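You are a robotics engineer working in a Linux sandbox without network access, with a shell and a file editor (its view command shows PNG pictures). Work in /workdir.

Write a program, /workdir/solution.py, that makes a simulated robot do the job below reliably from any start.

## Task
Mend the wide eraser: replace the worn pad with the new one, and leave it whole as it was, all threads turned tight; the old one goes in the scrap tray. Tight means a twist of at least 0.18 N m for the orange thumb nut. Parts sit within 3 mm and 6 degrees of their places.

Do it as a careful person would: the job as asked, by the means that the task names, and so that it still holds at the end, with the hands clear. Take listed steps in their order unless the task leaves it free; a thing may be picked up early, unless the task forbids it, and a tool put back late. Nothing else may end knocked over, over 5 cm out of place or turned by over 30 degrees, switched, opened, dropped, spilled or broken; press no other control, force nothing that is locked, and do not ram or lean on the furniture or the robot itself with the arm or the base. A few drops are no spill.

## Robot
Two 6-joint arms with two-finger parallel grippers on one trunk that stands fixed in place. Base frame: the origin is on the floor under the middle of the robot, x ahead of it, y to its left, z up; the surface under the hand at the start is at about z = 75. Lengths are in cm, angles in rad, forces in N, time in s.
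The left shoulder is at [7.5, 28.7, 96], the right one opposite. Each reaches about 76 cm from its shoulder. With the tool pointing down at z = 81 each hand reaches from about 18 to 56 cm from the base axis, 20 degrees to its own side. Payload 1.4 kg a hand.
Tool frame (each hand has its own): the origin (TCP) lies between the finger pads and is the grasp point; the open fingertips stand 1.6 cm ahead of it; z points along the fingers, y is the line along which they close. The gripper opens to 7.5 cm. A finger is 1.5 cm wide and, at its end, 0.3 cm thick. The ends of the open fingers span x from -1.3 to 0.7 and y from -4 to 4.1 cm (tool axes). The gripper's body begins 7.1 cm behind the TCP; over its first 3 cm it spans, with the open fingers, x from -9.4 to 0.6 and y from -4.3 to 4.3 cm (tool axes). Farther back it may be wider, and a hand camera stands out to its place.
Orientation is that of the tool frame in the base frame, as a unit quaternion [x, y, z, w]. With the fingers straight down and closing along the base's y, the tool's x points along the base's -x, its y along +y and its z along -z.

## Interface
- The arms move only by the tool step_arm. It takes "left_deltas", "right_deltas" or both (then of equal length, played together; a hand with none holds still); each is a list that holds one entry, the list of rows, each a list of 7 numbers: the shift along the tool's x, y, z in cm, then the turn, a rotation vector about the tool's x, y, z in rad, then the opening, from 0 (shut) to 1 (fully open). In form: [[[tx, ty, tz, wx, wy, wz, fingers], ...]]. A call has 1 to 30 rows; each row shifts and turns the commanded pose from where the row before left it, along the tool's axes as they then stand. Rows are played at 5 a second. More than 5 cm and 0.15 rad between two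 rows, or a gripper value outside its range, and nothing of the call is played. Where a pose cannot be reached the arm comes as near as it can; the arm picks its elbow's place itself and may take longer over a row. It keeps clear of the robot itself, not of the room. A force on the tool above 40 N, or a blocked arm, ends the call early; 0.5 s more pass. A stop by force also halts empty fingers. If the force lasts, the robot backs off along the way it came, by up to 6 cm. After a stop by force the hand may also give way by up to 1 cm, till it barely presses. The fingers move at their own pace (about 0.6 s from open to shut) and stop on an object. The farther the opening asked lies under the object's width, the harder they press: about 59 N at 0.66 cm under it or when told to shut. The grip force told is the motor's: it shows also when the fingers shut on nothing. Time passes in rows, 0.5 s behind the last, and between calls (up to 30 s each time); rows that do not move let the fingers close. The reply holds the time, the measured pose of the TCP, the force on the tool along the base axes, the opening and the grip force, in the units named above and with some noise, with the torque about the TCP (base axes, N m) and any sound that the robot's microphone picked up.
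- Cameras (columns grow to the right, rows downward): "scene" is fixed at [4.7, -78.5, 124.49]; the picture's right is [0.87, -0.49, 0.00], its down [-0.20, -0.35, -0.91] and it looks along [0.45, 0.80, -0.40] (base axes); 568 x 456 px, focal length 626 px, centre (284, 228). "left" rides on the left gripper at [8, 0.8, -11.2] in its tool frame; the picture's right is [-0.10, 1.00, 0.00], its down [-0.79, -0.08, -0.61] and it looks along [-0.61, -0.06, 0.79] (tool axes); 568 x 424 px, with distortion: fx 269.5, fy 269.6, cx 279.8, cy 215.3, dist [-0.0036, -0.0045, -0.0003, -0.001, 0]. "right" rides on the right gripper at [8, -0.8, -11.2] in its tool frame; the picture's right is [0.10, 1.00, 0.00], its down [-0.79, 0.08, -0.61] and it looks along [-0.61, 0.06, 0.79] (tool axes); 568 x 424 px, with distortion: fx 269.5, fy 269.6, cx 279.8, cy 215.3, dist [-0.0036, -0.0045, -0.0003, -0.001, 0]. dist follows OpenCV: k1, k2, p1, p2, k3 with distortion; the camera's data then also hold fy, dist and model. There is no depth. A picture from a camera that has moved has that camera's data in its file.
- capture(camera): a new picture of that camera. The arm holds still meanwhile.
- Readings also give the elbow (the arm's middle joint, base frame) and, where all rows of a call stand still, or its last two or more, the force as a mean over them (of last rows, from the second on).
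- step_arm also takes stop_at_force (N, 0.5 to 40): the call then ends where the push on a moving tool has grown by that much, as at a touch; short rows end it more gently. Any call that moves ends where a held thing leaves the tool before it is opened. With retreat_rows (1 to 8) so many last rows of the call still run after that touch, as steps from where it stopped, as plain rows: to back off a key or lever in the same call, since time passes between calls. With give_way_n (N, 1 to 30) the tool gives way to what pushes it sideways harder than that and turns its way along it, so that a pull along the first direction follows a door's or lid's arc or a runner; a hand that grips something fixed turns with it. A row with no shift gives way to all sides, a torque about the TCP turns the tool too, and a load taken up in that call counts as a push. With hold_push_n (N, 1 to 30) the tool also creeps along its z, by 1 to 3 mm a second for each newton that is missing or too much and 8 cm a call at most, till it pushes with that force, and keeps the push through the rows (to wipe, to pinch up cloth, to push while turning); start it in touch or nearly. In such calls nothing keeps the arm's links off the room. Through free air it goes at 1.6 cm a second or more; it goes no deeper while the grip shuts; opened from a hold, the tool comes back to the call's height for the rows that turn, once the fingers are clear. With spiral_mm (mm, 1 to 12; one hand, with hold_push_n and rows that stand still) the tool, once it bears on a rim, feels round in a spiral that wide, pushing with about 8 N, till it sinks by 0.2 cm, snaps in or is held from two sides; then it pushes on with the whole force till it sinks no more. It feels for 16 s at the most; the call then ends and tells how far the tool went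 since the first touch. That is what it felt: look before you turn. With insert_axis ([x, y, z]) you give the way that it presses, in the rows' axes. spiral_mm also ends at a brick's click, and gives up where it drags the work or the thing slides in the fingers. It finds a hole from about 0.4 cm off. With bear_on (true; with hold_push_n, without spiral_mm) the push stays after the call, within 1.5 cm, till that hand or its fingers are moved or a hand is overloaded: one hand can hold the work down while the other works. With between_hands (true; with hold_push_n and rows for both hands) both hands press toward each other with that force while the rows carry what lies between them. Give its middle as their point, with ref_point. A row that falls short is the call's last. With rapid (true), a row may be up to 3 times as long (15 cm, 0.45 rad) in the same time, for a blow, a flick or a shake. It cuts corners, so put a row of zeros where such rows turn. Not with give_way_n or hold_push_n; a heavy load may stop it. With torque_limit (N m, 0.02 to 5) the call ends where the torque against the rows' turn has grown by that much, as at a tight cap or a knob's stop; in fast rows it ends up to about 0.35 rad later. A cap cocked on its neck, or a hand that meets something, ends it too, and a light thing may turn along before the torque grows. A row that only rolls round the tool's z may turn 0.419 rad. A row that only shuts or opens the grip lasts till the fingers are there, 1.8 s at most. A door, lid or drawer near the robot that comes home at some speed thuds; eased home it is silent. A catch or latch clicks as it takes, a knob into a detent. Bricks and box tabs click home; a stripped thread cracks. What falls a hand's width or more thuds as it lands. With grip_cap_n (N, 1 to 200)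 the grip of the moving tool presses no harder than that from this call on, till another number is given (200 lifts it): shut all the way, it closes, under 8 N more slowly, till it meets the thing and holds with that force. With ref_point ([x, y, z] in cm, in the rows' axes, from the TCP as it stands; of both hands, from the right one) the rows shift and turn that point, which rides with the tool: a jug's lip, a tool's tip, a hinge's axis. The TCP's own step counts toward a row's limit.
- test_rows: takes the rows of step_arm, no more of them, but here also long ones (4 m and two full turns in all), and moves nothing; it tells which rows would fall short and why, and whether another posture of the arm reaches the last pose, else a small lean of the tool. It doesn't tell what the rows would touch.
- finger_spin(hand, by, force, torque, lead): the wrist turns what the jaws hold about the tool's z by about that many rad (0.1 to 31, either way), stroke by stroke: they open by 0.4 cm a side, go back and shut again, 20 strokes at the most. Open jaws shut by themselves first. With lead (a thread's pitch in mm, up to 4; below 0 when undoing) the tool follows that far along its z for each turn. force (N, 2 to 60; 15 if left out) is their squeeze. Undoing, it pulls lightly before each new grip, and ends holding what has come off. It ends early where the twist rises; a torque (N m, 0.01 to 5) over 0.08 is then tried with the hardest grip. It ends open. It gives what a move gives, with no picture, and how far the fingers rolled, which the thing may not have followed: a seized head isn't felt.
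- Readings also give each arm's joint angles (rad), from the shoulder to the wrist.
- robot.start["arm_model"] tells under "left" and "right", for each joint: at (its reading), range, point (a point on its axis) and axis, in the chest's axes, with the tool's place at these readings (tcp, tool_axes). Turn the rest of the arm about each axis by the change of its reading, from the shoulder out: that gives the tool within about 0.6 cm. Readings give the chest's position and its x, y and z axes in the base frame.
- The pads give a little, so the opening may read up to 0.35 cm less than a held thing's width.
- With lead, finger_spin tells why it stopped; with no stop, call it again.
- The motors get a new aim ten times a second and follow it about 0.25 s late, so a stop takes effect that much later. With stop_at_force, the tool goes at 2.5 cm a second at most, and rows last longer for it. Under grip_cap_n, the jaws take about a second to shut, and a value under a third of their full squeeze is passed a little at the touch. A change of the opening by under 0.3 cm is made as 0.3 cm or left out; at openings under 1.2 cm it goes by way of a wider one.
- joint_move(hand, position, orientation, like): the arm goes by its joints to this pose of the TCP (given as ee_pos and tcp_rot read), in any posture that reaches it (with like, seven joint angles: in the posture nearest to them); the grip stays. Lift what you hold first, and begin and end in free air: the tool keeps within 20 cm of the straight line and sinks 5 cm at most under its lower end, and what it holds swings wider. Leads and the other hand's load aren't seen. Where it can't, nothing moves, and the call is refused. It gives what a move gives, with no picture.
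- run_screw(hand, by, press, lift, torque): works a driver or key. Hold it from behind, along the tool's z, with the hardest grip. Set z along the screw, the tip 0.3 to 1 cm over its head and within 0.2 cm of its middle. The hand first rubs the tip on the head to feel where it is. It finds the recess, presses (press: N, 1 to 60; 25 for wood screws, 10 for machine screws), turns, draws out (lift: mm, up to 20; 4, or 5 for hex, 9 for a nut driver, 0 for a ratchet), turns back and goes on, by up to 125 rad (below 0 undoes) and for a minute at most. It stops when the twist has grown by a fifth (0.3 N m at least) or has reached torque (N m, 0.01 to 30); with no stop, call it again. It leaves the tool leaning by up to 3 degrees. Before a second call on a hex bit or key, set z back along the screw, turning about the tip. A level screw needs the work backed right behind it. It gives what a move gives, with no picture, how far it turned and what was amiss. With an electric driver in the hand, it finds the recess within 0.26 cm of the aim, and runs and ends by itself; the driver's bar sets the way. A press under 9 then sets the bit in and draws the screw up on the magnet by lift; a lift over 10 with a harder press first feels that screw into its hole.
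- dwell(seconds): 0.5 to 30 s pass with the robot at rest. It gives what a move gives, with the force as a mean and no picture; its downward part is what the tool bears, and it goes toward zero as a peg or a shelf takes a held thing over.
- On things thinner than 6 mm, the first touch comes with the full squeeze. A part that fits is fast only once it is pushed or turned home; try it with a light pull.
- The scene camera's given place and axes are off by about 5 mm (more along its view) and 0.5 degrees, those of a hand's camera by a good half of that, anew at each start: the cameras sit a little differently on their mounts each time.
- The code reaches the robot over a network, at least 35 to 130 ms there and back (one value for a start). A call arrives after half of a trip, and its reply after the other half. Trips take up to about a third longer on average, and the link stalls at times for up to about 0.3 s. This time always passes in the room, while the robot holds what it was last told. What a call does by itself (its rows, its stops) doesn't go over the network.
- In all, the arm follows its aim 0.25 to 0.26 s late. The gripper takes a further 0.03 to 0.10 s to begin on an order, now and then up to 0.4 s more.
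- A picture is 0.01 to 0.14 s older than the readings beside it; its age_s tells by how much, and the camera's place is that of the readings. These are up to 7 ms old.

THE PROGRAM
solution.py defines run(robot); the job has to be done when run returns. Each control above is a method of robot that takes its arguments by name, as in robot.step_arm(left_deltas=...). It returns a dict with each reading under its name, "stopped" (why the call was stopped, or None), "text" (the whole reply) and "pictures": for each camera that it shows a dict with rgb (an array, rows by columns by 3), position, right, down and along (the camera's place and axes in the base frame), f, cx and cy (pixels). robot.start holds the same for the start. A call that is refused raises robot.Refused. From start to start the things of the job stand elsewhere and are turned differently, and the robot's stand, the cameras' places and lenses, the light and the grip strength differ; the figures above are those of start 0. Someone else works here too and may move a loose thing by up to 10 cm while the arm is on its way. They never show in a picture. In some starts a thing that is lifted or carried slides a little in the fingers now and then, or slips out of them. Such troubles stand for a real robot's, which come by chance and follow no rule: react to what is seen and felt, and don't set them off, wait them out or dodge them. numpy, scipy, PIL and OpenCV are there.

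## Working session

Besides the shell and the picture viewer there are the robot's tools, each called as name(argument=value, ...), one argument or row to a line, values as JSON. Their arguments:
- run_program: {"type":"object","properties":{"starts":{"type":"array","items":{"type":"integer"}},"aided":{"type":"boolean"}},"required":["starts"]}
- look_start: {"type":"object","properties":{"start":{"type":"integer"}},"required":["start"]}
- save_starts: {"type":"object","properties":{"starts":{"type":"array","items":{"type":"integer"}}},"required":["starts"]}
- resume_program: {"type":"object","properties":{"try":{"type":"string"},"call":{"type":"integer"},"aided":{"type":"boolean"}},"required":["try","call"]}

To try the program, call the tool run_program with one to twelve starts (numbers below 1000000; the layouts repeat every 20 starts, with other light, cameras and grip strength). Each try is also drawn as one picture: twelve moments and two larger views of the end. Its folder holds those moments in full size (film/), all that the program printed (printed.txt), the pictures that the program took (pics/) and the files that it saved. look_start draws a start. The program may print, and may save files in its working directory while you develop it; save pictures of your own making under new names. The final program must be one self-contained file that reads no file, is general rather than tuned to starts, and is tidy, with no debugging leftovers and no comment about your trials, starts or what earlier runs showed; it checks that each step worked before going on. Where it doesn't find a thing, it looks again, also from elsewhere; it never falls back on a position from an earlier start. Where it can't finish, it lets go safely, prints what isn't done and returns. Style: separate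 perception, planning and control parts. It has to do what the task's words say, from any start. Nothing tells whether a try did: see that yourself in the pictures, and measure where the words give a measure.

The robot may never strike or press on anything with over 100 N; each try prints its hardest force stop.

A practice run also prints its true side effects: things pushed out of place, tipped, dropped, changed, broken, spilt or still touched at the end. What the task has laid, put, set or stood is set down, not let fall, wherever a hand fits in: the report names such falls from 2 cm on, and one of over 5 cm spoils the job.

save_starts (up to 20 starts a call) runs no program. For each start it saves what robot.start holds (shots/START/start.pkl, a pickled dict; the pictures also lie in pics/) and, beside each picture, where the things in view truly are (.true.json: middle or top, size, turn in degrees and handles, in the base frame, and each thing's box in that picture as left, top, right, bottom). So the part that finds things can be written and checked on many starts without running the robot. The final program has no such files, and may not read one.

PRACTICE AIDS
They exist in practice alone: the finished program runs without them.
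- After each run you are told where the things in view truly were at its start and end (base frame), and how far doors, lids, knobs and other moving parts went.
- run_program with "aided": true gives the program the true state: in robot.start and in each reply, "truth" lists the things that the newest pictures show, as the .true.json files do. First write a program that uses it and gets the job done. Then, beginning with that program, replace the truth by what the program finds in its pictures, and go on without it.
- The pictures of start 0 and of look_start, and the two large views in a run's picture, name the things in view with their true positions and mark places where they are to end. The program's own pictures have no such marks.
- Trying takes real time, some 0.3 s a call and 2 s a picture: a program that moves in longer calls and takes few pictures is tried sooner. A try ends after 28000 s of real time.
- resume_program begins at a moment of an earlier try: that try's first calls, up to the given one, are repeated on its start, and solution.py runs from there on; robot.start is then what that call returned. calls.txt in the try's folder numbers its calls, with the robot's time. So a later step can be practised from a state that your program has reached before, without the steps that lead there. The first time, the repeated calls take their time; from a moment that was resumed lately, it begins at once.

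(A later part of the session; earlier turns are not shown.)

```bash
cd /workdir && ls -la . src dev runs | head -120 && wc -l src/*.py dev/*.py
```

```text
.:
total 44
drwxr-xr-x  9 agent agent 4096 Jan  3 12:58 .
drwxr-xr-x 22 root  root  4096 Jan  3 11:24 ..
drwxr-xr-x  3 agent agent 4096 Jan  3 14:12 dev
drwxr-xr-x  2 agent agent 4096 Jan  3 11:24 pics
drwxr-xr-x 29 agent agent 4096 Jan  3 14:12 runs
drwxr-xr-x 22 agent agent 4096 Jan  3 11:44 shots
-rw-r--r--  1 agent agent 4132 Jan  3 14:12 solution.py
drwxr-xr-x  2 agent agent 4096 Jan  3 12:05 src
drwxr-xr-x  3 agent agent 4096 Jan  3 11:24 start0
drwxr-xr-x  2 agent agent 4096 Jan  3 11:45 v

dev:
total 60
drwxr-xr-x 3 agent agent  4096 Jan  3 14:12 .
drwxr-xr-x 9 agent agent  4096 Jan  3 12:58 ..
drwxr-xr-x 2 agent agent  4096 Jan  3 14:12 __pycache__
-rw-r--r-- 1 agent agent  1975 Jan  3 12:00 ba.py
-rw-r--r-- 1 agent agent  1199 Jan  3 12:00 core.py
-rw-r--r-- 1 agent agent 10732 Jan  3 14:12 exp13.py
-rw-r--r-- 1 agent agent  1542 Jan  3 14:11 lg.py
-rw-r--r-- 1 agent agent  1489 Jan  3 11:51 mont.py
-rw-r--r-- 1 agent agent  4322 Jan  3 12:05 rig.py
-rw-r--r-- 1 agent agent   145 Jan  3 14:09 short.sh
-rw-r--r-- 1 agent agent  4200 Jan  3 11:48 xlib.py

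runs:
total 132
drwxr-xr-x 29 agent agent  4096 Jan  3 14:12 .
drwxr-xr-x  9 agent agent  4096 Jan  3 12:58 ..
drwxr-xr-x  4 agent agent  4096 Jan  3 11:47 002_start0
drwxr-xr-x  4 agent agent  4096 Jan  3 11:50 003_start13
drwxr-xr-x  4 agent agent  4096 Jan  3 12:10 004_start13
drwxr-xr-x  4 agent agent  4096 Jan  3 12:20 005_start13
drwxr-xr-x  4 agent agent  4096 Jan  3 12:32 006_start13
drwxr-xr-x  4 agent agent  4096 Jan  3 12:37 007_start13
drwxr-xr-x  4 agent agent  4096 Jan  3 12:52 008_start13
drwxr-xr-x  4 agent agent  4096 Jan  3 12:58 009_start0
drwxr-xr-x  4 agent agent  4096 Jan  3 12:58 009_start1
drwxr-xr-x  4 agent agent  4096 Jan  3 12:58 009_start2
drwxr-xr-x  4 agent agent  4096 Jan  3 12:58 009_start3
drwxr-xr-x  4 agent agent  4096 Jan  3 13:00 010_start0
drwxr-xr-x  4 agent agent  4096 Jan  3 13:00 010_start1
drwxr-xr-x  4 agent agent  4096 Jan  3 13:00 010_start2
drwxr-xr-x  4 agent agent  4096 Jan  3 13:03 011_start13
drwxr-xr-x  4 agent agent  4096 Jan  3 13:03 011_start5
drwxr-xr-x  4 agent agent  4096 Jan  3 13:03 011_start6
drwxr-xr-x  4 agent agent  4096 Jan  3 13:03 011_start7
drwxr-xr-x  4 agent agent  4096 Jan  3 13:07 012_start13
drwxr-xr-x  4 agent agent 12288 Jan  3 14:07 013_start1
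drwxr-xr-x  4 agent agent  4096 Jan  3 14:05 013_start13
drwxr-xr-x  4 agent agent 12288 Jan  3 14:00 013_start14
drwxr-xr-x  4 agent agent  4096 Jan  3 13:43 013_start3
drwxr-xr-x  4 agent agent  4096 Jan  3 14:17 014_start1
drwxr-xr-x  4 agent agent  4096 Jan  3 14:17 014_start13
drwxr-xr-x  4 agent agent  4096 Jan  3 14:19 014_start14
drwxr-xr-x  4 agent agent  4096 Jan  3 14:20 014_start3

src:
total 52
drwxr-xr-x 2 agent agent 4096 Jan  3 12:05 .
drwxr-xr-x 9 agent agent 4096 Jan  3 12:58 ..
-rw-r--r-- 1 agent agent 1876 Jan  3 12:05 a_geometry.py
-rw-r--r-- 1 agent agent 5212 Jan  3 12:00 b_solids.py
-rw-r--r-- 1 agent agent 2996 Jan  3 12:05 b_tparts.py
-rw-r--r-- 1 agent agent 9557 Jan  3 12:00 c_fit.py
-rw-r--r-- 1 agent agent 6556 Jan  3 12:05 e_kinematics.py
-rw-r--r-- 1 agent agent 4386 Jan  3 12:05 h_control.py
   82 src/a_geometry.py
  116 src/b_solids.py
   66 src/b_tparts.py
  194 src/c_fit.py
  133 src/e_kinematics.py
  113 src/h_control.py
   36 dev/ba.py
   19 dev/core.py
  137 dev/exp13.py
   27 dev/lg.py
   26 dev/mont.py
   61 dev/rig.py
   80 dev/xlib.py
 1090 total
```

```bash
cd /workdir && cat src/a_geometry.py src/b_solids.py src/b_tparts.py
```

```text
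import functools
import itertools
from dataclasses import dataclass, field

import cv2
import numpy as np
from scipy.spatial import ConvexHull
from scipy.spatial.transform import Rotation

# ======================================================================================
# Geometry: poses are 4 x 4 matrices, lengths are in cm and angles in rad
# ======================================================================================

X, Y, Z = np.eye(3)
inv = np.linalg.inv
norm = np.linalg.norm


def unit(v):
    return v / np.maximum(norm(v, axis=-1, keepdims=True), 1e-12)


def wrap(angle, period=2 * np.pi):
    return (angle + period / 2) % period - period / 2


def rot(vector):
    return cv2.Rodrigues(np.asarray(vector, float))[0]


def rotvec(matrix):
    return Rotation.from_matrix(matrix[:3, :3]).as_rotvec()


def pose(position=(0, 0, 0), rotation=None):
    matrix = np.eye(4)
    matrix[:3, 3] = position
    if rotation is not None:
        matrix[:3, :3] = rotation
    return matrix


def shift(x=0.0, y=0.0, z=0.0):
    return pose((x, y, z))


def turn(vector):
    return pose(rotation=rot(vector))


def flat(x, y, z, yaw=0.0):
    """The pose of something that stands upright."""
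    return pose((x, y, z), rot(Z * yaw))


def place_of(matrix):
    return matrix[:3, 3].copy()


def yaw_of(matrix):
    return np.arctan2(matrix[1, 0], matrix[0, 0])


def tilt_of(matrix):
    return np.arccos(np.clip(matrix[2, 2], -1, 1))


def apply(matrix, points):
    return np.asarray(points, float) @ matrix[:3, :3].T + matrix[:3, 3]


def to_twist(matrix):
    return np.concatenate([matrix[:3, 3], rotvec(matrix)])


def from_twist(twist):
    return pose(twist[:3], rot(twist[3:]))


def between(start, end, share):
    """The pose that lies a share of the way from start to end."""
    return start @ from_twist(share * to_twist(inv(start) @ end))


# ======================================================================================
# Perception: the shapes that are looked for
# ======================================================================================

COLOURS = {
    "board": (0.86, 1.03, 1.00), "blue": (0.22, 0.55, 1.35), "orange": (1.60, 0.62, 0.16),
    "brass": (1.25, 1.00, 0.28), "red": (1.60, 0.20, 0.20), "steel": (1.00, 1.00, 1.04),
    "felt": (1.00, 1.00, 0.96), "worn": (0.95, 0.92, 1.15), "plate": (0.98, 0.97, 1.06),
    "finger": (1.00, 1.00, 1.00), "hole": (1.00, 1.00, 1.00), "unknown": (1.00, 1.00, 1.00),
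}
MATERIALS = list(COLOURS)
VIVID = ["blue", "orange", "red", "brass"]
SAMPLE_STEP = 0.25


def along_line(start, end, step=SAMPLE_STEP, margin=0.1):
    """Points on a straight edge, and its direction at each."""
    length = norm(end - start)
    count = max(1, int((length - 2 * margin) / step))
    share = (margin + (np.arange(count) + 0.5) / count * (length - 2 * margin)) / length
    return start + np.outer(share, end - start), np.tile(unit(end - start), (count, 1))


def joined(edges):
    if not edges:
        return np.zeros((0, 3)), np.zeros((0, 3))
    return np.vstack([e[0] for e in edges]), np.vstack([e[1] for e in edges])


class Box:
    """An upright box; with rounded edges only its silhouette counts as outline."""

    def __init__(self, material, length, width, foot, top, x=0.0, y=0.0, rounding=0.0):
        self.material, self.rounding = material, rounding
        self.middle = np.array([x, y, (foot + top) / 2])
        self.half = np.array([length, width, top - foot]) / 2
        normals = [sign * axis for axis in np.eye(3) for sign in (1, -1)]
        if rounding:
            normals += [unit(a + b) for a, b in itertools.combinations(normals, 2) if a @ b == 0]
        normals = np.array(normals)
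        reach = np.abs(normals) @ (self.half - rounding) + rounding
        self.planes = np.column_stack([normals, normals @ self.middle + reach])

    def outline(self, eye):
        edges, core = [], self.half - self.rounding
        for k, sign_a, sign_b in itertools.product(range(3), (1, -1), (1, -1)):
            along, a, b = np.roll(np.eye(3), -k, axis=0) * [[1], [sign_a], [sign_b]]
            middle = self.middle + (a + b) * core
            facing = int((eye - middle) @ a > self.rounding) + int((eye - middle) @ b > self.rounding)
            if facing == 0 or (facing == 2 and self.rounding):
                continue
            if self.rounding:
                outward = unit(np.cross(along, middle - eye))
                middle = middle + self.rounding * outward * np.sign(outward @ (a + b))
            edges.append(along_line(middle - along * core, middle + along * core))
        return joined(edges)


class Cylinder:
    """An upright cylinder."""

    def __init__(self, material, radius, foot, top, x=0.0, y=0.0):
        self.material, self.radius, self.foot, self.top = material, radius, foot, top
        self.axis = np.array([x, y, 0.0])
        sides = self.spokes(20)
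        self.planes = np.vstack([np.column_stack([sides, sides @ self.axis + radius * 0.995]),
                                 [0, 0, 1, top], [0, 0, -1, -foot]])

    @staticmethod
    def spokes(count):
        angles = np.arange(count) * 2 * np.pi / count
        return np.column_stack([np.cos(angles), np.sin(angles), np.zeros(count)])

    def outline(self, eye):
        spokes = self.spokes(int(np.clip(self.radius * 40, 14, 52)))
        offset = (eye - self.axis) * [1, 1, 0]
        near = spokes @ offset > self.radius
        edges = []
        for height, faces_eye in ((self.top, eye[2] > self.top), (self.foot, eye[2] < self.foot)):
            shown = spokes[near | faces_eye]
            edges.append((self.axis + self.radius * shown + Z * height, np.cross(Z, shown)))
        if norm(offset) > self.radius and self.top - self.foot > 0.3:
            for sign in (1, -1):
                spoke = rot(Z * sign * np.arccos(self.radius / norm(offset))) @ unit(offset)
                limb = self.axis + self.radius * spoke
                edges.append(along_line(limb + Z * self.foot, limb + Z * self.top, 0.16, 0.05))
        return joined(edges)


class Hull:
    """A convex shape that only hides other things."""

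    def __init__(self, material, corners):
        self.material = material
        planes = np.unique(ConvexHull(corners).equations.round(5), axis=0)
        self.planes = planes * [1, 1, 1, -1]

    @staticmethod
    def outline(eye):
        return joined([])


def cast(bodies, rays):
    """How far rays from the camera go to each solid of bodies, given as (solids, pose) pairs."""
    depths = []
    for solids, placed in bodies:
        eye, ways = place_of(inv(placed)), rays @ placed[:3, :3]
        for solid in solids:
            slope = ways @ solid.planes[:, :3].T
            crossing = (solid.planes[:, 3] - solid.planes[:, :3] @ eye) / np.where(slope == 0, 1e-9, slope)
            enter = np.where(slope < 0, crossing, -np.inf).max(axis=1)
            leave = np.where(slope >= 0, crossing, np.inf).min(axis=1)
            depths.append(np.where((enter < leave) & (enter > 0), enter, np.inf))
    return np.array(depths)


# ======================================================================================
# Perception: the parts, each with its origin in the middle of its underside
# ======================================================================================

BOARD_Z = 75.9
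BODY_LENGTH, BODY_WIDTH = 23.6, 6.0
STUD_X, STUD_TOP = 10.0, 5.8
PAD_PITCH, PAD_SEAT, PAD_HEIGHT, PLATE_HEIGHT = 4.7, 2.2, 3.1, 0.4
FRAME_LENGTH, FRAME_WIDTH, FRAME_SEAT, FRAME_HEIGHT = 23.2, 5.3, 2.6, 0.8
WASHER_RADIUS, WASHER_SEAT, WASHER_HEIGHT = 1.1, 3.4, 0.8
NUT_RADIUS, NUT_SEAT, NUT_HEIGHT, NUT_HUB = 1.3, 4.2, 1.5, 0.42
FINGERTIP = 1.6
FULL_OPENING = 7.5


def body_solids():
    label = Box("unknown", 9.4, BODY_WIDTH + 0.06, 0.0, 1.7)
    studs = [Cylinder("steel", 0.29, PAD_SEAT, STUD_TOP - 0.12, x) for x in (-STUD_X, STUD_X)]
    return [Box("blue", BODY_LENGTH, BODY_WIDTH, 0.15, PAD_SEAT, rounding=0.3), label, *studs]


def pad_solids(felt, x=0.0, z=0.0):
    return [Box("plate", 4.0, 4.8, z, z + PLATE_HEIGHT, x),
            Box(felt, 3.24, 3.85, z + PLATE_HEIGHT - 0.2, z + PAD_HEIGHT - 0.08, x, rounding=0.1)]


def frame_solids(x=0.0, z=0.0):
    return [Box("steel", FRAME_LENGTH, FRAME_WIDTH, z, z + FRAME_HEIGHT + 0.02, x)]


def washer_solids(x=0.0, z=0.0):
    return [Cylinder("brass", WASHER_RADIUS - 0.04, z, z + WASHER_HEIGHT, x)]


def nut_solids(x=0.0, z=0.0):
    return [Cylinder("orange", NUT_RADIUS, z + NUT_HUB, z + NUT_HEIGHT, x),
            Cylinder("hole", 0.29, z + NUT_HEIGHT - 0.1, z + NUT_HEIGHT + 0.01, x)]


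FINGER_EDGE = np.array([(0.72, 2.29, -5.05), (0.67, 1.51, -3.05), (0.64, 0.69, -0.95), (0.64, 0.49, 0.35),
                        (0.64, 0.26, 1.53), (0.64, 0.0, 1.53), (-0.45, 0.0, 1.53), (-1.56, 0.0, 0.35),
                        (-2.80, 0.0, -1.55), (-3.88, 0.0, -3.25)])


def finger_outline(opening):
    """The fingers' silhouette as their own camera sees it, in the tool's frame."""
    edges = []
    for side in (1, -1):
        corners = (FINGER_EDGE + Y * opening / 2) * [1, side, 1]
        edges += [along_line(a, b, min(0.25, norm(b - a) / 3), 0.03) for a, b in zip(corners, corners[1:])]
    points, tangents = joined(edges)
    return Outline(points, tangents, np.full((len(points), 2), MATERIALS.index("finger")), np.zeros(len(points), int))


@functools.lru_cache(maxsize=None)
def gripper_solids(opening):
    """What a gripper hides, with a little to spare, in the tool's frame."""
    tip = [(0.75, -0.05, 1.7), (0.75, 0.38, 1.7), (-0.6, -0.05, 1.7), (-0.6, 0.38, 1.7), (-1.7, -0.05, 0.35),
           (0.75, -0.05, -1.0), (0.75, 0.8, -1.0), (-2.6, -0.05, -1.0)]
    wing = [(0.75, -0.05, -0.9), (0.75, 0.8, -0.9), (-2.5, -0.05, -0.9), (0.9, 2.5, -5.2), (1.0, 2.5, -6.4),
            (1.0, -0.05, -6.4), (-6.2, -0.05, -6.4)]
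    fingers = [Hull("unknown", (np.array(corners) + Y * opening / 2) * [1, side, 1])
               for corners in (tip, wing) for side in (1, -1)]
    return [*fingers, Box("unknown", 10.6, 9.0, -24.0, -5.7, x=-4.3)]
```

```bash
cd /workdir && cat src/c_fit.py src/e_kinematics.py
```

```text
# ======================================================================================
# Perception: pictures, and fitting a shape's outline to one
# ======================================================================================


class View:
    """A picture with its lens and the place that is read for its camera."""

    def __init__(self, picture):
        self.rgb = picture["rgb"].astype(np.float32)
        self.smooth = cv2.GaussianBlur(self.rgb, (0, 0), 0.7)
        self.focal = np.array([picture["f"], picture.get("fy", picture["f"])], float)
        self.centre = np.array([picture["cx"], picture["cy"]], float) - 0.5
        self.lens = np.array(picture.get("dist", np.zeros(5)), float)
        self.size = np.array(self.rgb.shape[1::-1])
        axes = np.column_stack([picture["right"], picture["down"], picture["along"]])
        self.camera = pose(picture["position"], Rotation.from_matrix(axes).as_matrix())
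        self.cast = np.ones(3)

    def distortion(self, plane):
        k1, k2, p1, p2, k3 = self.lens
        x, y = np.clip(plane, -1.5, 1.5).T
        r2 = x * x + y * y
        radial = r2 * (k1 + r2 * (k2 + r2 * k3))
        return np.column_stack([x * radial + 2 * p1 * x * y + p2 * (r2 + 2 * x * x),
                                y * radial + 2 * p2 * x * y + p1 * (r2 + 2 * y * y)])

    def project(self, points):
        """Pixels of points given in the camera's frame."""
        points = np.atleast_2d(points)
        plane = points[:, :2] / np.maximum(points[:, 2:], 0.1)
        return (plane + self.distortion(plane)) * self.focal + self.centre

    def rays(self, pixels):
        """Unit rays, in the camera's frame, through pixels."""
        seen = (np.atleast_2d(pixels) - self.centre) / self.focal
        plane = seen
        for _ in range(3):
            plane = seen - self.distortion(plane)
        return unit(np.column_stack([plane, np.ones(len(plane))]))

    def holds(self, pixels, margin=0):
        return np.all((pixels > margin) & (pixels < self.size - 1 - margin), axis=-1)

    def colours(self, pixels):
        """Smoothed colours at a table of pixels."""
        pixels = pixels.astype(np.float32)
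        return cv2.remap(self.smooth, pixels[..., 0], pixels[..., 1], cv2.INTER_LINEAR,
                         borderMode=cv2.BORDER_REPLICATE) / self.cast


def colour_filters():
    """For two materials, the colour mix that steps between them but is blind to the plainer one."""
    filters = np.zeros((len(MATERIALS), len(MATERIALS), 3))
    for (i, first), (j, second) in itertools.permutations(enumerate(MATERIALS), 2):
        ranks = [VIVID.index(m) if m in VIVID else len(VIVID) for m in (first, second)]
        if ranks[0] < ranks[1]:
            vivid, plain = unit(np.array(COLOURS[first])), unit(np.array(COLOURS[second]))
            mix = unit(vivid - (vivid @ plain) * plain)
            filters[i, j], filters[j, i] = -mix, mix
    return filters


FILTERS = colour_filters()


@dataclass
class Outline:
    """Points on the edges that should show, with the materials on their two sides."""
    points: np.ndarray
    tangents: np.ndarray
    sides: np.ndarray
    owners: np.ndarray

    def in_picture(self, view, placed):
        pixels = view.project(apply(placed, self.points))
        ways = unit(view.project(apply(placed, self.points + 0.02 * self.tangents)) - pixels)
        return pixels, ways, ways[:, ::-1] * [1, -1]


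def visible_outline(view, solids, placed, others=(), background="board"):
    """The edges of solids that neither they nor the other bodies hide."""
    eye = place_of(inv(placed))
    edges = [solid.outline(eye) for solid in solids]
    points, tangents = joined(edges)
    owners = np.repeat(np.arange(len(solids)), [len(e[0]) for e in edges])
    outline = Outline(points, tangents, np.zeros((len(points), 2), int), owners)
    if not len(points):
        return outline
    pixels, _, normals = outline.in_picture(view, placed)
    seen = apply(placed, points)
    keep = view.holds(pixels, 4) & (seen[:, 2] > 2) & (norm(np.cross(unit(seen), tangents @ placed[:3, :3].T), axis=1) > 0.35)
    pixels, normals, seen, owners = pixels[keep], normals[keep], seen[keep], owners[keep]
    bodies = [(solids, placed), *others]
    materials = np.array([MATERIALS.index(s.material) for body, _ in bodies for s in body])
    rays = np.vstack([unit(seen), view.rays(pixels - 1.5 * normals), view.rays(pixels + 1.5 * normals)])
    depths = cast(bodies, rays).reshape(len(materials), 3, -1)
    first, hit = depths.argmin(axis=0), np.isfinite(depths.min(axis=0))
    sides = np.where(hit, materials[first], MATERIALS.index(background))[1:].T
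    own = (first[1:] == owners) & hit[1:]
    depths[owners, 0, np.arange(len(owners))] = np.inf
    shown = (depths[:, 0].min(axis=0) > norm(seen, axis=1) - 0.12) & own.any(axis=0)
    shown &= (sides != MATERIALS.index("unknown")).all(axis=1)
    shown &= own.all(axis=0) | (sides[:, 0] != sides[:, 1]) | (sides[:, 0] != MATERIALS.index("blue"))
    return Outline(points[keep][shown], tangents[keep][shown], sides[shown], owners[shown])


def edge_candidates(view, outline, placed, reach):
    """For each outline point, where across it the picture has a fitting edge, and how clear."""
    pixels, ways, normals = outline.in_picture(view, placed)
    offsets = np.arange(-np.ceil(reach) - 2, np.ceil(reach) + 2.1, 0.5)
    line = pixels[:, None] + offsets[:, None] * normals[:, None]
    profile = sum(view.colours(line + along * ways[:, None]) for along in (-1.3, 0, 1.3)) / 3
    slope = (profile[:, 4:] - profile[:, :-4]) / 2
    level = norm(profile[:, 4:] + profile[:, :-4], axis=2) / 2
    filters = FILTERS[outline.sides[:, 0], outline.sides[:, 1]]
    by_colour = filters.any(axis=1)[:, None]
    response = np.where(by_colour, np.einsum("ntc,nc->nt", slope, filters), norm(slope, axis=2))
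    before, here, after = response[:, :-2], response[:, 1:-1], response[:, 2:]
    peak = (here > before) & (here >= after) & (here > 0)
    nudge = 0.25 * (before - after) / np.minimum(before - 2 * here + after, -1e-6)
    contrast = np.maximum(here, 0) / (np.where(by_colour, 2.0, 3.5) + 0.025 * level[:, 1:-1])
    clarity = contrast ** 3 / (1 + contrast ** 3) * np.where(by_colour, 1.0, 0.6)
    clarity *= np.sqrt(np.maximum(here, 0) / np.maximum(here.max(axis=1, keepdims=True), 1e-6))
    clarity *= peak & view.holds(line[:, 3:-3], 1)
    return offsets[3:-3] + np.where(peak, nudge, 0), clarity, normals


def pixel_slopes(view, points, placed, normals):
    """How far each point moves across its edge, in pixels, for a small twist of its body."""
    seen = apply(placed, points)
    across = normals * view.focal / seen[:, 2:]
    push = np.column_stack([across, -(across * seen[:, :2]).sum(axis=1) / seen[:, 2]]) @ placed[:3, :3]
    return np.hstack([push, np.cross(points, push)])


@dataclass
class Fit:
    """A body's pose in the camera's frame and how well the picture bears it out."""
    placed: np.ndarray
    score: float = 0.0
    count: int = 0
    spread: np.ndarray = field(default_factory=lambda: np.eye(6) * 1e3)


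def agreement(view, outline, placed, width=1.0):
    """For each outline point, from 0 to 1, whether the picture has its edge."""
    if not len(outline.points):
        return np.zeros(0)
    offsets, clarity, _ = edge_candidates(view, outline, placed, 3)
    best = np.where(FILTERS[outline.sides[:, 0], outline.sides[:, 1]].any(axis=1), 1.0, 0.6)
    return (clarity * np.exp(-0.5 * (offsets / width) ** 2)).max(axis=1) / best


def fit_outline(view, outline_at, guess, doubt, reach, start=None):
    """Draw an outline onto the picture's edges.

    outline_at gives the outline for a pose, doubt the covariance of the guess as a twist in the
    body's frame, and reach how many pixels the search starts with."""
    placed = guess if start is None else start
    prior = inv(doubt)
    information = prior
    widths = [*np.geomspace(max(reach / 2, 1.0), 0.9, 2 + int(np.log2(max(reach, 2)) * 1.5)), 0.8]
    for stage, width in enumerate(widths):
        if stage % 2 == 0:
            outline = outline_at(placed)
        if len(outline.points) < 10:
            return Fit(guess)
        offsets, clarity, normals = edge_candidates(view, outline, placed, max(2.5 * width, 3))
        slopes = pixel_slopes(view, outline.points, placed, normals)
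        away = to_twist(inv(guess) @ placed)
        step = np.zeros(6)
        for _ in range(6):
            belief = clarity * np.exp(-0.5 * ((offsets - (slopes @ step)[:, None]) / width) ** 2)
            total = belief.sum(axis=1)
            aim = (belief * offsets).sum(axis=1) / np.maximum(total, 1e-9)
            weights = np.minimum(total, 1) * total / (total + 0.15) / (1.5 * width) ** 2
            information = prior + slopes.T @ (slopes * weights[:, None])
            step = np.linalg.solve(information, slopes.T @ (weights * aim) - prior @ away)
        placed = placed @ from_twist(step)
    votes = agreement(view, outline, placed)
    return Fit(placed, float(votes.mean()), len(votes), inv(information))


def fit_body(view, solids, guess, doubt, reach, others=(), background="board", start=None):
    """Fit solids to the picture while other bodies, as (solids, pose) pairs, may hide them."""
    return fit_outline(view, lambda placed: visible_outline(view, solids, placed, others, background),
                       guess, doubt, reach, start)


def doubt_of(sideways, upward, tilt, yaw):
    return np.diag(np.square([sideways, sideways, upward, tilt, tilt, yaw]))


# ======================================================================================
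# Perception: where the hands truly are
# ======================================================================================

SIDES = {"left": 1, "right": -1}
JOINT_RANGE = np.array([[-2.583, 3.019], [-1.536, 2.059], [0.035, 3.054], [-1.536, 1.536],
                        [0.035, 3.107], [-2.059, 2.059]])
SHOULDER_OUT, UPPER_ARM, FOREARM, FOREARM_BEND, WRIST_LINK = 2.0, 26.4, 25.224, 0.2402, 7.4
WRIST_TO_TCP = np.array([4.4, 0.0, 16.63])


def arm_base(side):
    return np.array([6.0, 30.0 * SIDES[side], 96.0])


def arm_chain(side, joints):
    """The places of shoulder, elbow, forearm's end and wrist, and the tool's pose."""
    sign = SIDES[side]
    swivel = rot(Z * -sign * joints[0])
    pitches = np.cumsum(joints[1:4]) - [0, FOREARM_BEND, 0]
    links = [SHOULDER_OUT * X] + [length * np.array([np.sin(pitch), 0, np.cos(pitch)])
                                  for length, pitch in zip((UPPER_ARM, FOREARM, WRIST_LINK), pitches)]
    points = arm_base(side) + np.cumsum(links, axis=0) @ swivel.T
    axes = swivel @ rot(Y * pitches[2]) @ rot(X * sign * (np.pi / 2 - joints[4])) @ rot(Z * -sign * joints[5])
    return points, pose(points[3] + axes @ WRIST_TO_TCP, axes)


def tool_at(side, joints):
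    return arm_chain(side, joints)[1]


def joints_for(side, tool):
    """The joint angles for a tool pose, and how far the arm is from being stretched straight."""
    sign = SIDES[side]
    wrist = place_of(tool) - tool[:3, :3] @ WRIST_TO_TCP - arm_base(side)
    bearing = np.arctan2(wrist[1], wrist[0])
    ahead, _, along = (rot(Z * -bearing) @ tool[:3, :3]).T
    pitch = np.arctan2(along[0], along[2]) % (2 * np.pi)
    out = np.hypot(wrist[0], wrist[1]) - SHOULDER_OUT - WRIST_LINK * np.sin(pitch)
    up = wrist[2] - WRIST_LINK * np.cos(pitch)
    bend = np.arccos(np.clip((out ** 2 + up ** 2 - UPPER_ARM ** 2 - FOREARM ** 2) / (2 * UPPER_ARM * FOREARM), -1, 1))
    shoulder = np.arctan2(out, up) - np.arctan2(FOREARM * np.sin(bend), UPPER_ARM + FOREARM * np.cos(bend))
    elbow = bend + FOREARM_BEND
    level = np.array([np.cos(pitch), 0, -np.sin(pitch)])
    roll = np.arctan2(ahead @ np.cross(along, level), ahead @ level)
    joints = [-sign * bearing, shoulder, elbow, pitch - shoulder - elbow,
              np.arccos(np.clip(-sign * along[1], -1, 1)), -sign * roll]
    return np.array(joints), UPPER_ARM + FOREARM - np.hypot(out, up)


class Estimate:
    """A Kalman filter for how each arm differs from its readings and for the eraser's place.

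    An arm has joint offsets, sag at shoulder and elbow, a shift of its foot, and a small rest
    that holds only near the pose at which it was last seen."""

    ARM_DOUBT = np.array([0.02, 0.02, 0.025, 0.06, 0.05, 0.06, 0.012, 0.012, 1.2, 1.0, 0.6,
                          0.09, 0.09, 0.09, 0.003, 0.003, 0.002])
    OFFSETS, SAG, FOOT, REST = slice(0, 6), slice(6, 8), slice(8, 11), slice(11, 17)
    ERASER = slice(34, 37)

    def __init__(self):
        self.state = np.zeros(37)
        self.doubt = np.diag(np.square([*self.ARM_DOUBT, *self.ARM_DOUBT, 50.0, 50.0, 3.0]))
        self.last_seen = {}

    def slots(self, side):
        return np.arange(17) + (0 if side == "left" else 17)

    def joint_errors(self, arm, joints):
        forearm = FOREARM * np.sin(joints[1] + joints[2] - FOREARM_BEND)
        levers = np.array([UPPER_ARM * np.sin(joints[1]) + forearm - 35, forearm - 24]) / 35
        return arm[self.OFFSETS] + np.array([0, *(arm[self.SAG] * levers), 0, 0, 0])

    def true_tool(self, side, reading, state=None):
        arm = (self.state if state is None else state)[self.slots(side)]
        joints = joints_for(side, reading)[0]
        return (pose(arm[self.FOOT]) @ tool_at(side, joints + self.joint_errors(arm, joints))
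                @ from_twist(arm[self.REST]))

    def true_joints(self, side, tool):
        """The joint readings at which the tool is truly at a pose, and the arm's spare length."""
        arm = self.state[self.slots(side)]
        joints, spare = joints_for(side, pose(-arm[self.FOOT]) @ tool @ inv(from_twist(arm[self.REST])))
        return joints - self.joint_errors(arm, joints - self.joint_errors(arm, joints)), spare

    def reading_for(self, side, tool):
        return tool_at(side, self.true_joints(side, tool)[0])

    def eraser(self, state=None):
        x, y, yaw = (self.state if state is None else state)[self.ERASER]
        return flat(x, y, BOARD_Z, yaw)

    def set_eraser(self, placed, sideways, yaw):
        self.state[self.ERASER] = placed[0, 3], placed[1, 3], yaw_of(placed)
        self.doubt[self.ERASER, :] = self.doubt[:, self.ERASER] = 0
        self.loosen_eraser(sideways, yaw)

    def loosen_eraser(self, sideways, yaw):
        self.doubt[self.ERASER, self.ERASER] += np.diag(np.square([sideways, sideways, yaw]))

    def age(self, side, reading):
        """Let the arm's small rest fade with the way that it has come since it was last seen."""
        way = to_twist(inv(self.last_seen.get(side, reading)) @ reading)
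        self.last_seen[side] = reading
        kept = 0.97 * np.exp(-np.hypot(norm(way[:3]) / 15, norm(way[3:]) / 1.2) ** 1.5)
        rest = self.slots(side)[self.REST]
        self.state[rest] *= kept
        self.doubt[rest, :] *= kept
        self.doubt[:, rest] *= kept
        self.doubt[rest, rest] += (1 - kept ** 2) * self.ARM_DOUBT[self.REST] ** 2

    def linearise(self, predict):
        """A pose that follows from the state, with the slopes of its twist."""
        expected = predict(self.state)
        steps = self.state + 1e-5 * np.eye(len(self.state))
        return expected, np.array([to_twist(inv(expected) @ predict(step)) for step in steps]).T / 1e-5

    def absorb(self, slopes, expected_doubt, change, remaining_doubt):
        gain = self.doubt @ slopes.T @ inv(expected_doubt)
        self.state = self.state + gain @ change
        self.doubt = self.doubt - gain @ (expected_doubt - remaining_doubt) @ gain.T
        self.doubt = (self.doubt + self.doubt.T) / 2

    def tie_to_reading(self, side, reading):
        """Take in that the fingertips lie within some millimetres of where they are read."""
        expected, slopes = self.linearise(lambda state: self.true_tool(side, reading, state))
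        slopes = slopes[:3]
        before = slopes @ self.doubt @ slopes.T
        after = inv(inv(before) + np.eye(3) / 0.6 ** 2)
        self.absorb(slopes, before, after @ place_of(inv(expected) @ reading) / 0.6 ** 2, after)
```

```bash
cd /workdir && cat src/h_control.py dev/rig.py dev/core.py dev/lg.py
```

```text
# ======================================================================================
# Control: one arm
# ======================================================================================

DOWN = np.diag([-1.0, 1.0, -1.0])


def pointing_down(point, heading):
    """The tool's pose with the fingers down and the camera behind them, seen along heading."""
    return pose(point, rot(Z * heading) @ DOWN)


def heading_of(tool):
    return yaw_of(tool[:3, :3] @ DOWN)


class Link:
    """The way to the robot; it keeps the newest readings."""

    def __init__(self, robot):
        self.robot = robot
        self.reply = robot.start

    def call(self, control, **arguments):
        self.reply = getattr(self.robot, control)(**arguments)
        return self.reply

    def picture(self, camera):
        return View(self.robot.capture(camera=camera)["pictures"][camera])


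class Arm:
    """Moves one hand to poses that it is truly to have, against sag, friction and offsets."""

    def __init__(self, link, side, estimate):
        self.link, self.side, self.estimate = link, side, estimate
        self.aim = self.reading
        self.jaws = min(1.0, self.opening / FULL_OPENING)
        self.mount = inv(self.reading) @ View(link.reply["pictures"][side]).camera
        estimate.tie_to_reading(side, self.reading)

    def read(self, name):
        return self.link.reply[f"{self.side}_{name}"]

    @property
    def reading(self):
        return pose(self.read("ee_pos"), Rotation.from_quat(self.read("tcp_rot")).as_matrix())

    @property
    def opening(self):
        return self.read("opening")

    @property
    def tool(self):
        return self.estimate.true_tool(self.side, self.reading)

    @property
    def camera(self):
        return self.tool @ self.mount

    def play(self, aims, **options):
        """Command a series of poses; tells whether all were played."""
        for first in range(0, len(aims), 30):
            rows = []
            for aim in aims[first:first + 30]:
                rows.append([*to_twist(inv(self.aim) @ aim).tolist(), float(self.jaws)])
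                self.aim = aim
            reply = self.link.call("step_arm", **{f"{self.side}_deltas": [rows]}, **options)
            if reply["stopped"] or "out of reach" in reply["text"]:
                self.aim = self.reading
                return False
        return True

    def glide(self, start, end, step, swing=0.12):
        """Poses from start to end, straight in space and turning the way the wrist can."""
        joints = [joints_for(self.side, p)[0] for p in (start, end)]
        change = joints[1] - joints[0]
        bearing = SIDES[self.side] * (change[5] - change[0])
        heading = bearing + wrap(heading_of(end) - heading_of(start) - bearing)
        lean = rotvec((rot(Z * heading) @ start[:3, :3]).T @ end[:3, :3])
        way = place_of(end) - place_of(start)
        count = int(np.ceil(max(norm(way) / step, (abs(heading) + norm(lean)) / swing, 1e-6)))
        return [pose(place_of(start) + s * way, rot(Z * s * heading) @ start[:3, :3] @ rot(s * lean))
                for s in np.arange(1, count + 1) / count]

    def move(self, *targets, step=3.0, swing=0.12, **options):
        aims = [self.aim]
        for target in targets:
            aims += self.glide(aims[-1], self.estimate.reading_for(self.side, target), step, swing)
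        return self.play(aims[1:], **options)

    def miss(self, target):
        """The shift and turn, along the base axes, that the readings lack from a target's."""
        wanted, reading = self.estimate.reading_for(self.side, target), self.reading
        return place_of(wanted) - place_of(reading), rotvec(wanted[:3, :3] @ reading[:3, :3].T)

    def nudge(self, way, twist=(0, 0, 0), step=3.0, **options):
        aim = pose(place_of(self.aim) + way, rot(twist) @ self.aim[:3, :3])
        return self.play(self.glide(self.aim, aim, step), **options)

    def settle(self, target, within=0.06, tries=8):
        for _ in range(tries):
            way, twist = self.miss(target)
            if norm(way) < within and norm(twist) < 0.008 + within / 10:
                return True
            self.nudge(0.7 * way, 0.7 * twist)
        return False

    def set_jaws(self, opening, **options):
        self.jaws = float(np.clip(opening / FULL_OPENING, 0, 1))
        self.play([self.aim], **options)
"""Development rig: logging proxy and simple eraser tracking."""
from core import *
class Proxy:
    def __init__(s,robot):
        s._r=robot;s.start=robot.start;s.Refused=robot.Refused;s.log=[('start',{},robot.start)];s.last=robot.start;s.truth=robot.start.get('truth')
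    def __getattr__(s,name):
        def f(**k):
            r=getattr(s._r,name)(**k)
            if 't' in r: s.last=r
            if r.get('truth'): s.truth=r['truth']
            for P in r.get('pictures',{}).values(): P['state']={a:b for a,b in s.last.items() if a not in('pictures','text','truth','arm_model')}
            s.log.append((name,k,r));return r
        return f
    def save(s): pickle.dump(s.log,open('log.pkl','wb'))
    def thing(s,name): return [t for t in s.truth if t['name']==name and 'centre' in t]
    def notes(s):
        skip=('t:','chest','left_','right_','left joints','right joints')
        return ' | '.join(l for l in s.last['text'].split('\n') if not l.startswith(skip))
def eraser_solids(nuts=(-1,1),washers=(-1,1),frame=True,mid='worn'):
    S=body_solids()
    for x in(-PAD_PITCH,PAD_PITCH): S+=pad_solids('felt',x,PAD_SEAT)
    if mid: S+=pad_solids(mid,0,PAD_SEAT)
    if frame: S+=frame_solids(0,FRAME_SEAT)
    for e in washers: S+=washer_solids(e*10,WASHER_SEAT)
    for e in nuts: S+=nut_solids(e*10,NUT_SEAT)
    return S
class Rig:
    def __init__(s,robot,state=None):
        s.p=Proxy(robot);s.link=Link(s.p);s.est=Estimate();s.S=eraser_solids();s.n=0
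        if state:
            st=pickle.load(open(state,'rb'));s.est.state,s.est.doubt=st['x'],st['P'];s.arms={}
            for h in SIDES:
                a=Arm.__new__(Arm);a.link,a.side,a.estimate=s.link,h,s.est;a.aim,a.jaws,a.mount=st[h];s.arms[h]=a
            return
        s.arms={h:Arm(s.link,h,s.est) for h in SIDES}
        for h,a in s.arms.items():
            v=View(robot.start['pictures'][h]);c=place_of(a.mount);A=np.eye(6);A[:3,3:]=-np.cross(np.eye(3),c).T
            O=finger_outline(a.opening);f=fit_outline(v,lambda _:O,inv(a.mount),A@doubt_of(.3,.3,.004,.004)@A.T,20);print(h,'fingers',f.score,to_twist(a.mount@f.placed));a.mount=inv(f.placed)
        n=s.p.thing('orange thumb nut');b=s.p.thing('wide eraser body')[0];d=np.subtract(n[1]['centre'],n[0]['centre']);y=np.radians(b['yaw']);y+=wrap(np.arctan2(d[1],d[0])-y,np.pi)
        s.est.set_eraser(flat(*b['centre'][:2],BOARD_Z,y),.1,.005)
    def mark(s,name):
        pickle.dump(dict(x=s.est.state,P=s.est.doubt,**{h:(a.aim,a.jaws,a.mount) for h,a in s.arms.items()}),open(name+'.pkl','wb'));print('MARK',name,len(s.p.log)-1,'t',s.link.reply['t'])
    def show(s,tag,h):
        a=s.arms[h];r=s.link.reply;rel=inv(s.est.eraser())@a.tool
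        print(len(s.p.log)-1,tag,'t',r['t'],'rel',place_of(rel),np.degrees(rotvec(rel[:3,:3]@DOWN)),'aim-read',place_of(a.aim)-place_of(a.reading),'F',r.get(h+'_mean force',r[h+'_wrist_force']),'T',r[h+'_torque'],'o',a.opening,r[h+'_gripper_force'],r['stopped'],s.p.notes())
    def see(s,h,extra=(),quiet=False):
        a=s.arms[h];v=s.link.picture(h);s.est.age(h,a.reading);rd=a.reading
        guess,J=s.est.linearise(lambda x:inv(s.est.true_tool(h,rd,x)@a.mount)@s.est.eraser(x));D=J@s.est.doubt@J.T+np.eye(6)*1e-8
        oth=[(gripper_solids(round(b.opening,1)),inv(a.camera)@b.tool) for b in s.arms.values()]+[(so,inv(a.mount)@p) for so,p in extra]
        pts=np.array([[10,0,5],[-10,0,5],[0,0,0.]]);sl=np.vstack([pixel_slopes(v,pts,guess,np.tile(n,(3,1))) for n in np.eye(2)]);sig=np.sqrt(np.diag(sl@D@sl.T).max())
        reach=float(np.clip(2.5*sig,4,30));best=fit_body(v,s.S,guess,D,reach,oth)
        rng=np.random.default_rng(0)
        for k in range(25 if sig>4 else 3):
            if best.score>.58 and k>=3: break
            f=fit_body(v,s.S,guess,D,min(reach,20),oth,start=guess@from_twist(rng.multivariate_normal(np.zeros(6),D)))
            if f.score>best.score: best=f
        ch=to_twist(inv(guess)@best.placed)
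        if best.score>.35: s.est.absorb(J,D,ch,best.spread)
        if not quiet: print('   see',s.n,'sig %.1f score %.2f n %d'%(sig,best.score,best.count),ch[:3],np.degrees(ch[3:]),'E',s.est.state[34:36],'%.1f'%np.degrees(s.est.state[36]))
        cv2.imwrite('see%03d.png'%s.n,draw(v,[(visible_outline(v,s.S,best.placed,oth),best.placed)],2,(60,40,500,300)));s.n+=1
        return v,best
import glob,pickle,sys,os,time
for _f in sorted(glob.glob('/workdir/src/[a-z]_*.py')): exec(compile(open(_f).read(),_f,'exec'),globals())
np.set_printoptions(precision=2,suppress=True,linewidth=170)
sys.path.insert(0,'/workdir/dev')
from mont import mont,lab
def load(n): return pickle.load(open(glob.glob('/workdir/runs/%03d_*'%n)[0]+'/log.pkl','rb'))
def read_tool(r,h): return pose(r[h+'_ee_pos'],Rotation.from_quat(r[h+'_tcp_rot']).as_matrix())
def draw(view,items,s=3,crop=None,pad=15):
    im=cv2.convertScaleAbs(view.rgb[:,:,::-1],alpha=110/view.rgb.mean());im=cv2.resize(im,None,fx=s,fy=s,interpolation=cv2.INTER_CUBIC)
    allp=[]
    for o,placed in items:
        if not len(o.points): continue
        px=o.in_picture(view,placed)[0];a=agreement(view,o,placed);allp.append(px)
        for p,v in zip(px,a):
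            q=np.round((p+.5)*s-.5).astype(int);im[max(q[1],0):q[1]+2,max(q[0],0):q[0]+2]=(0,255,0) if v>.45 else (255,0,255)
    if crop=='auto' and allp:
        a=np.vstack(allp);crop=[*np.maximum(a.min(0)-pad,0).astype(int),*(a.max(0)+pad).astype(int)]
    if crop is not None and crop!='auto': im=im[int(crop[1]*s):int(crop[3]*s),int(crop[0]*s):int(crop[2]*s)]
    return im
from core import *
def loadrun(n,s): return pickle.load(open('/workdir/runs/%03d_start%d/log.pkl'%(n,s),'rb'))
def pic(L,i):
    (cam,P),=L[i][2]['pictures'].items();return cam,P
def sheet(L,idx,cols,scale=1,crop=None,out='/workdir/v/a.png'):
    ims=[]
    for i in idx:
        if L[i][0]!='capture': continue
        cam,P=pic(L,i);im=P['rgb'][:,:,::-1];im=cv2.convertScaleAbs(im,alpha=100/im.mean())
        if crop: im=im[crop[1]:crop[3],crop[0]:crop[2]]
        ims.append(lab(cv2.resize(im,None,fx=scale,fy=scale,interpolation=cv2.INTER_CUBIC),'%d %s'%(i,cam)))
    mont(ims,cols,out)
def jac(h,q):
    T=tool_at(h,q);J=[]
    for e in np.eye(6)*1e-5:
        N=tool_at(h,q+e);J.append([*(place_of(N)-place_of(T))/100,*rotvec(N[:3,:3]@T[:3,:3].T)])
    return np.array(J).T/1e-5
def scatter(sets,title='',w=420,h=320,line=False):
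    im=np.full((h,w,3),255,np.uint8);a=np.vstack([s for s in sets if len(s)]);lo,hi=a.min(0),a.max(0);hi=hi+1e-9
    f=lambda p:(int(8+(p[0]-lo[0])/(hi[0]-lo[0])*(w-16)),int(h-8-(p[1]-lo[1])/(hi[1]-lo[1])*(h-36)))
    cv2.line(im,f((0,lo[1])),f((0,hi[1])),(200,200,200));cv2.line(im,f((lo[0],0)),f((hi[0],0)),(200,200,200))
    C=[(255,0,0),(0,150,0),(0,0,255),(0,160,200),(200,0,200),(200,200,0),(0,0,0),(120,120,120)]
    for k,s in enumerate(sets):
        for i,p in enumerate(s):
            cv2.circle(im,f(p),1,C[k%8],-1)
            if line and i: cv2.line(im,f(s[i-1]),f(p),C[k%8])
    cv2.putText(im,'%s x %.3g..%.3g y %.3g..%.3g'%(title,lo[0],hi[0],lo[1],hi[1]),(3,14),0,.42,(0,0,0));return im
```

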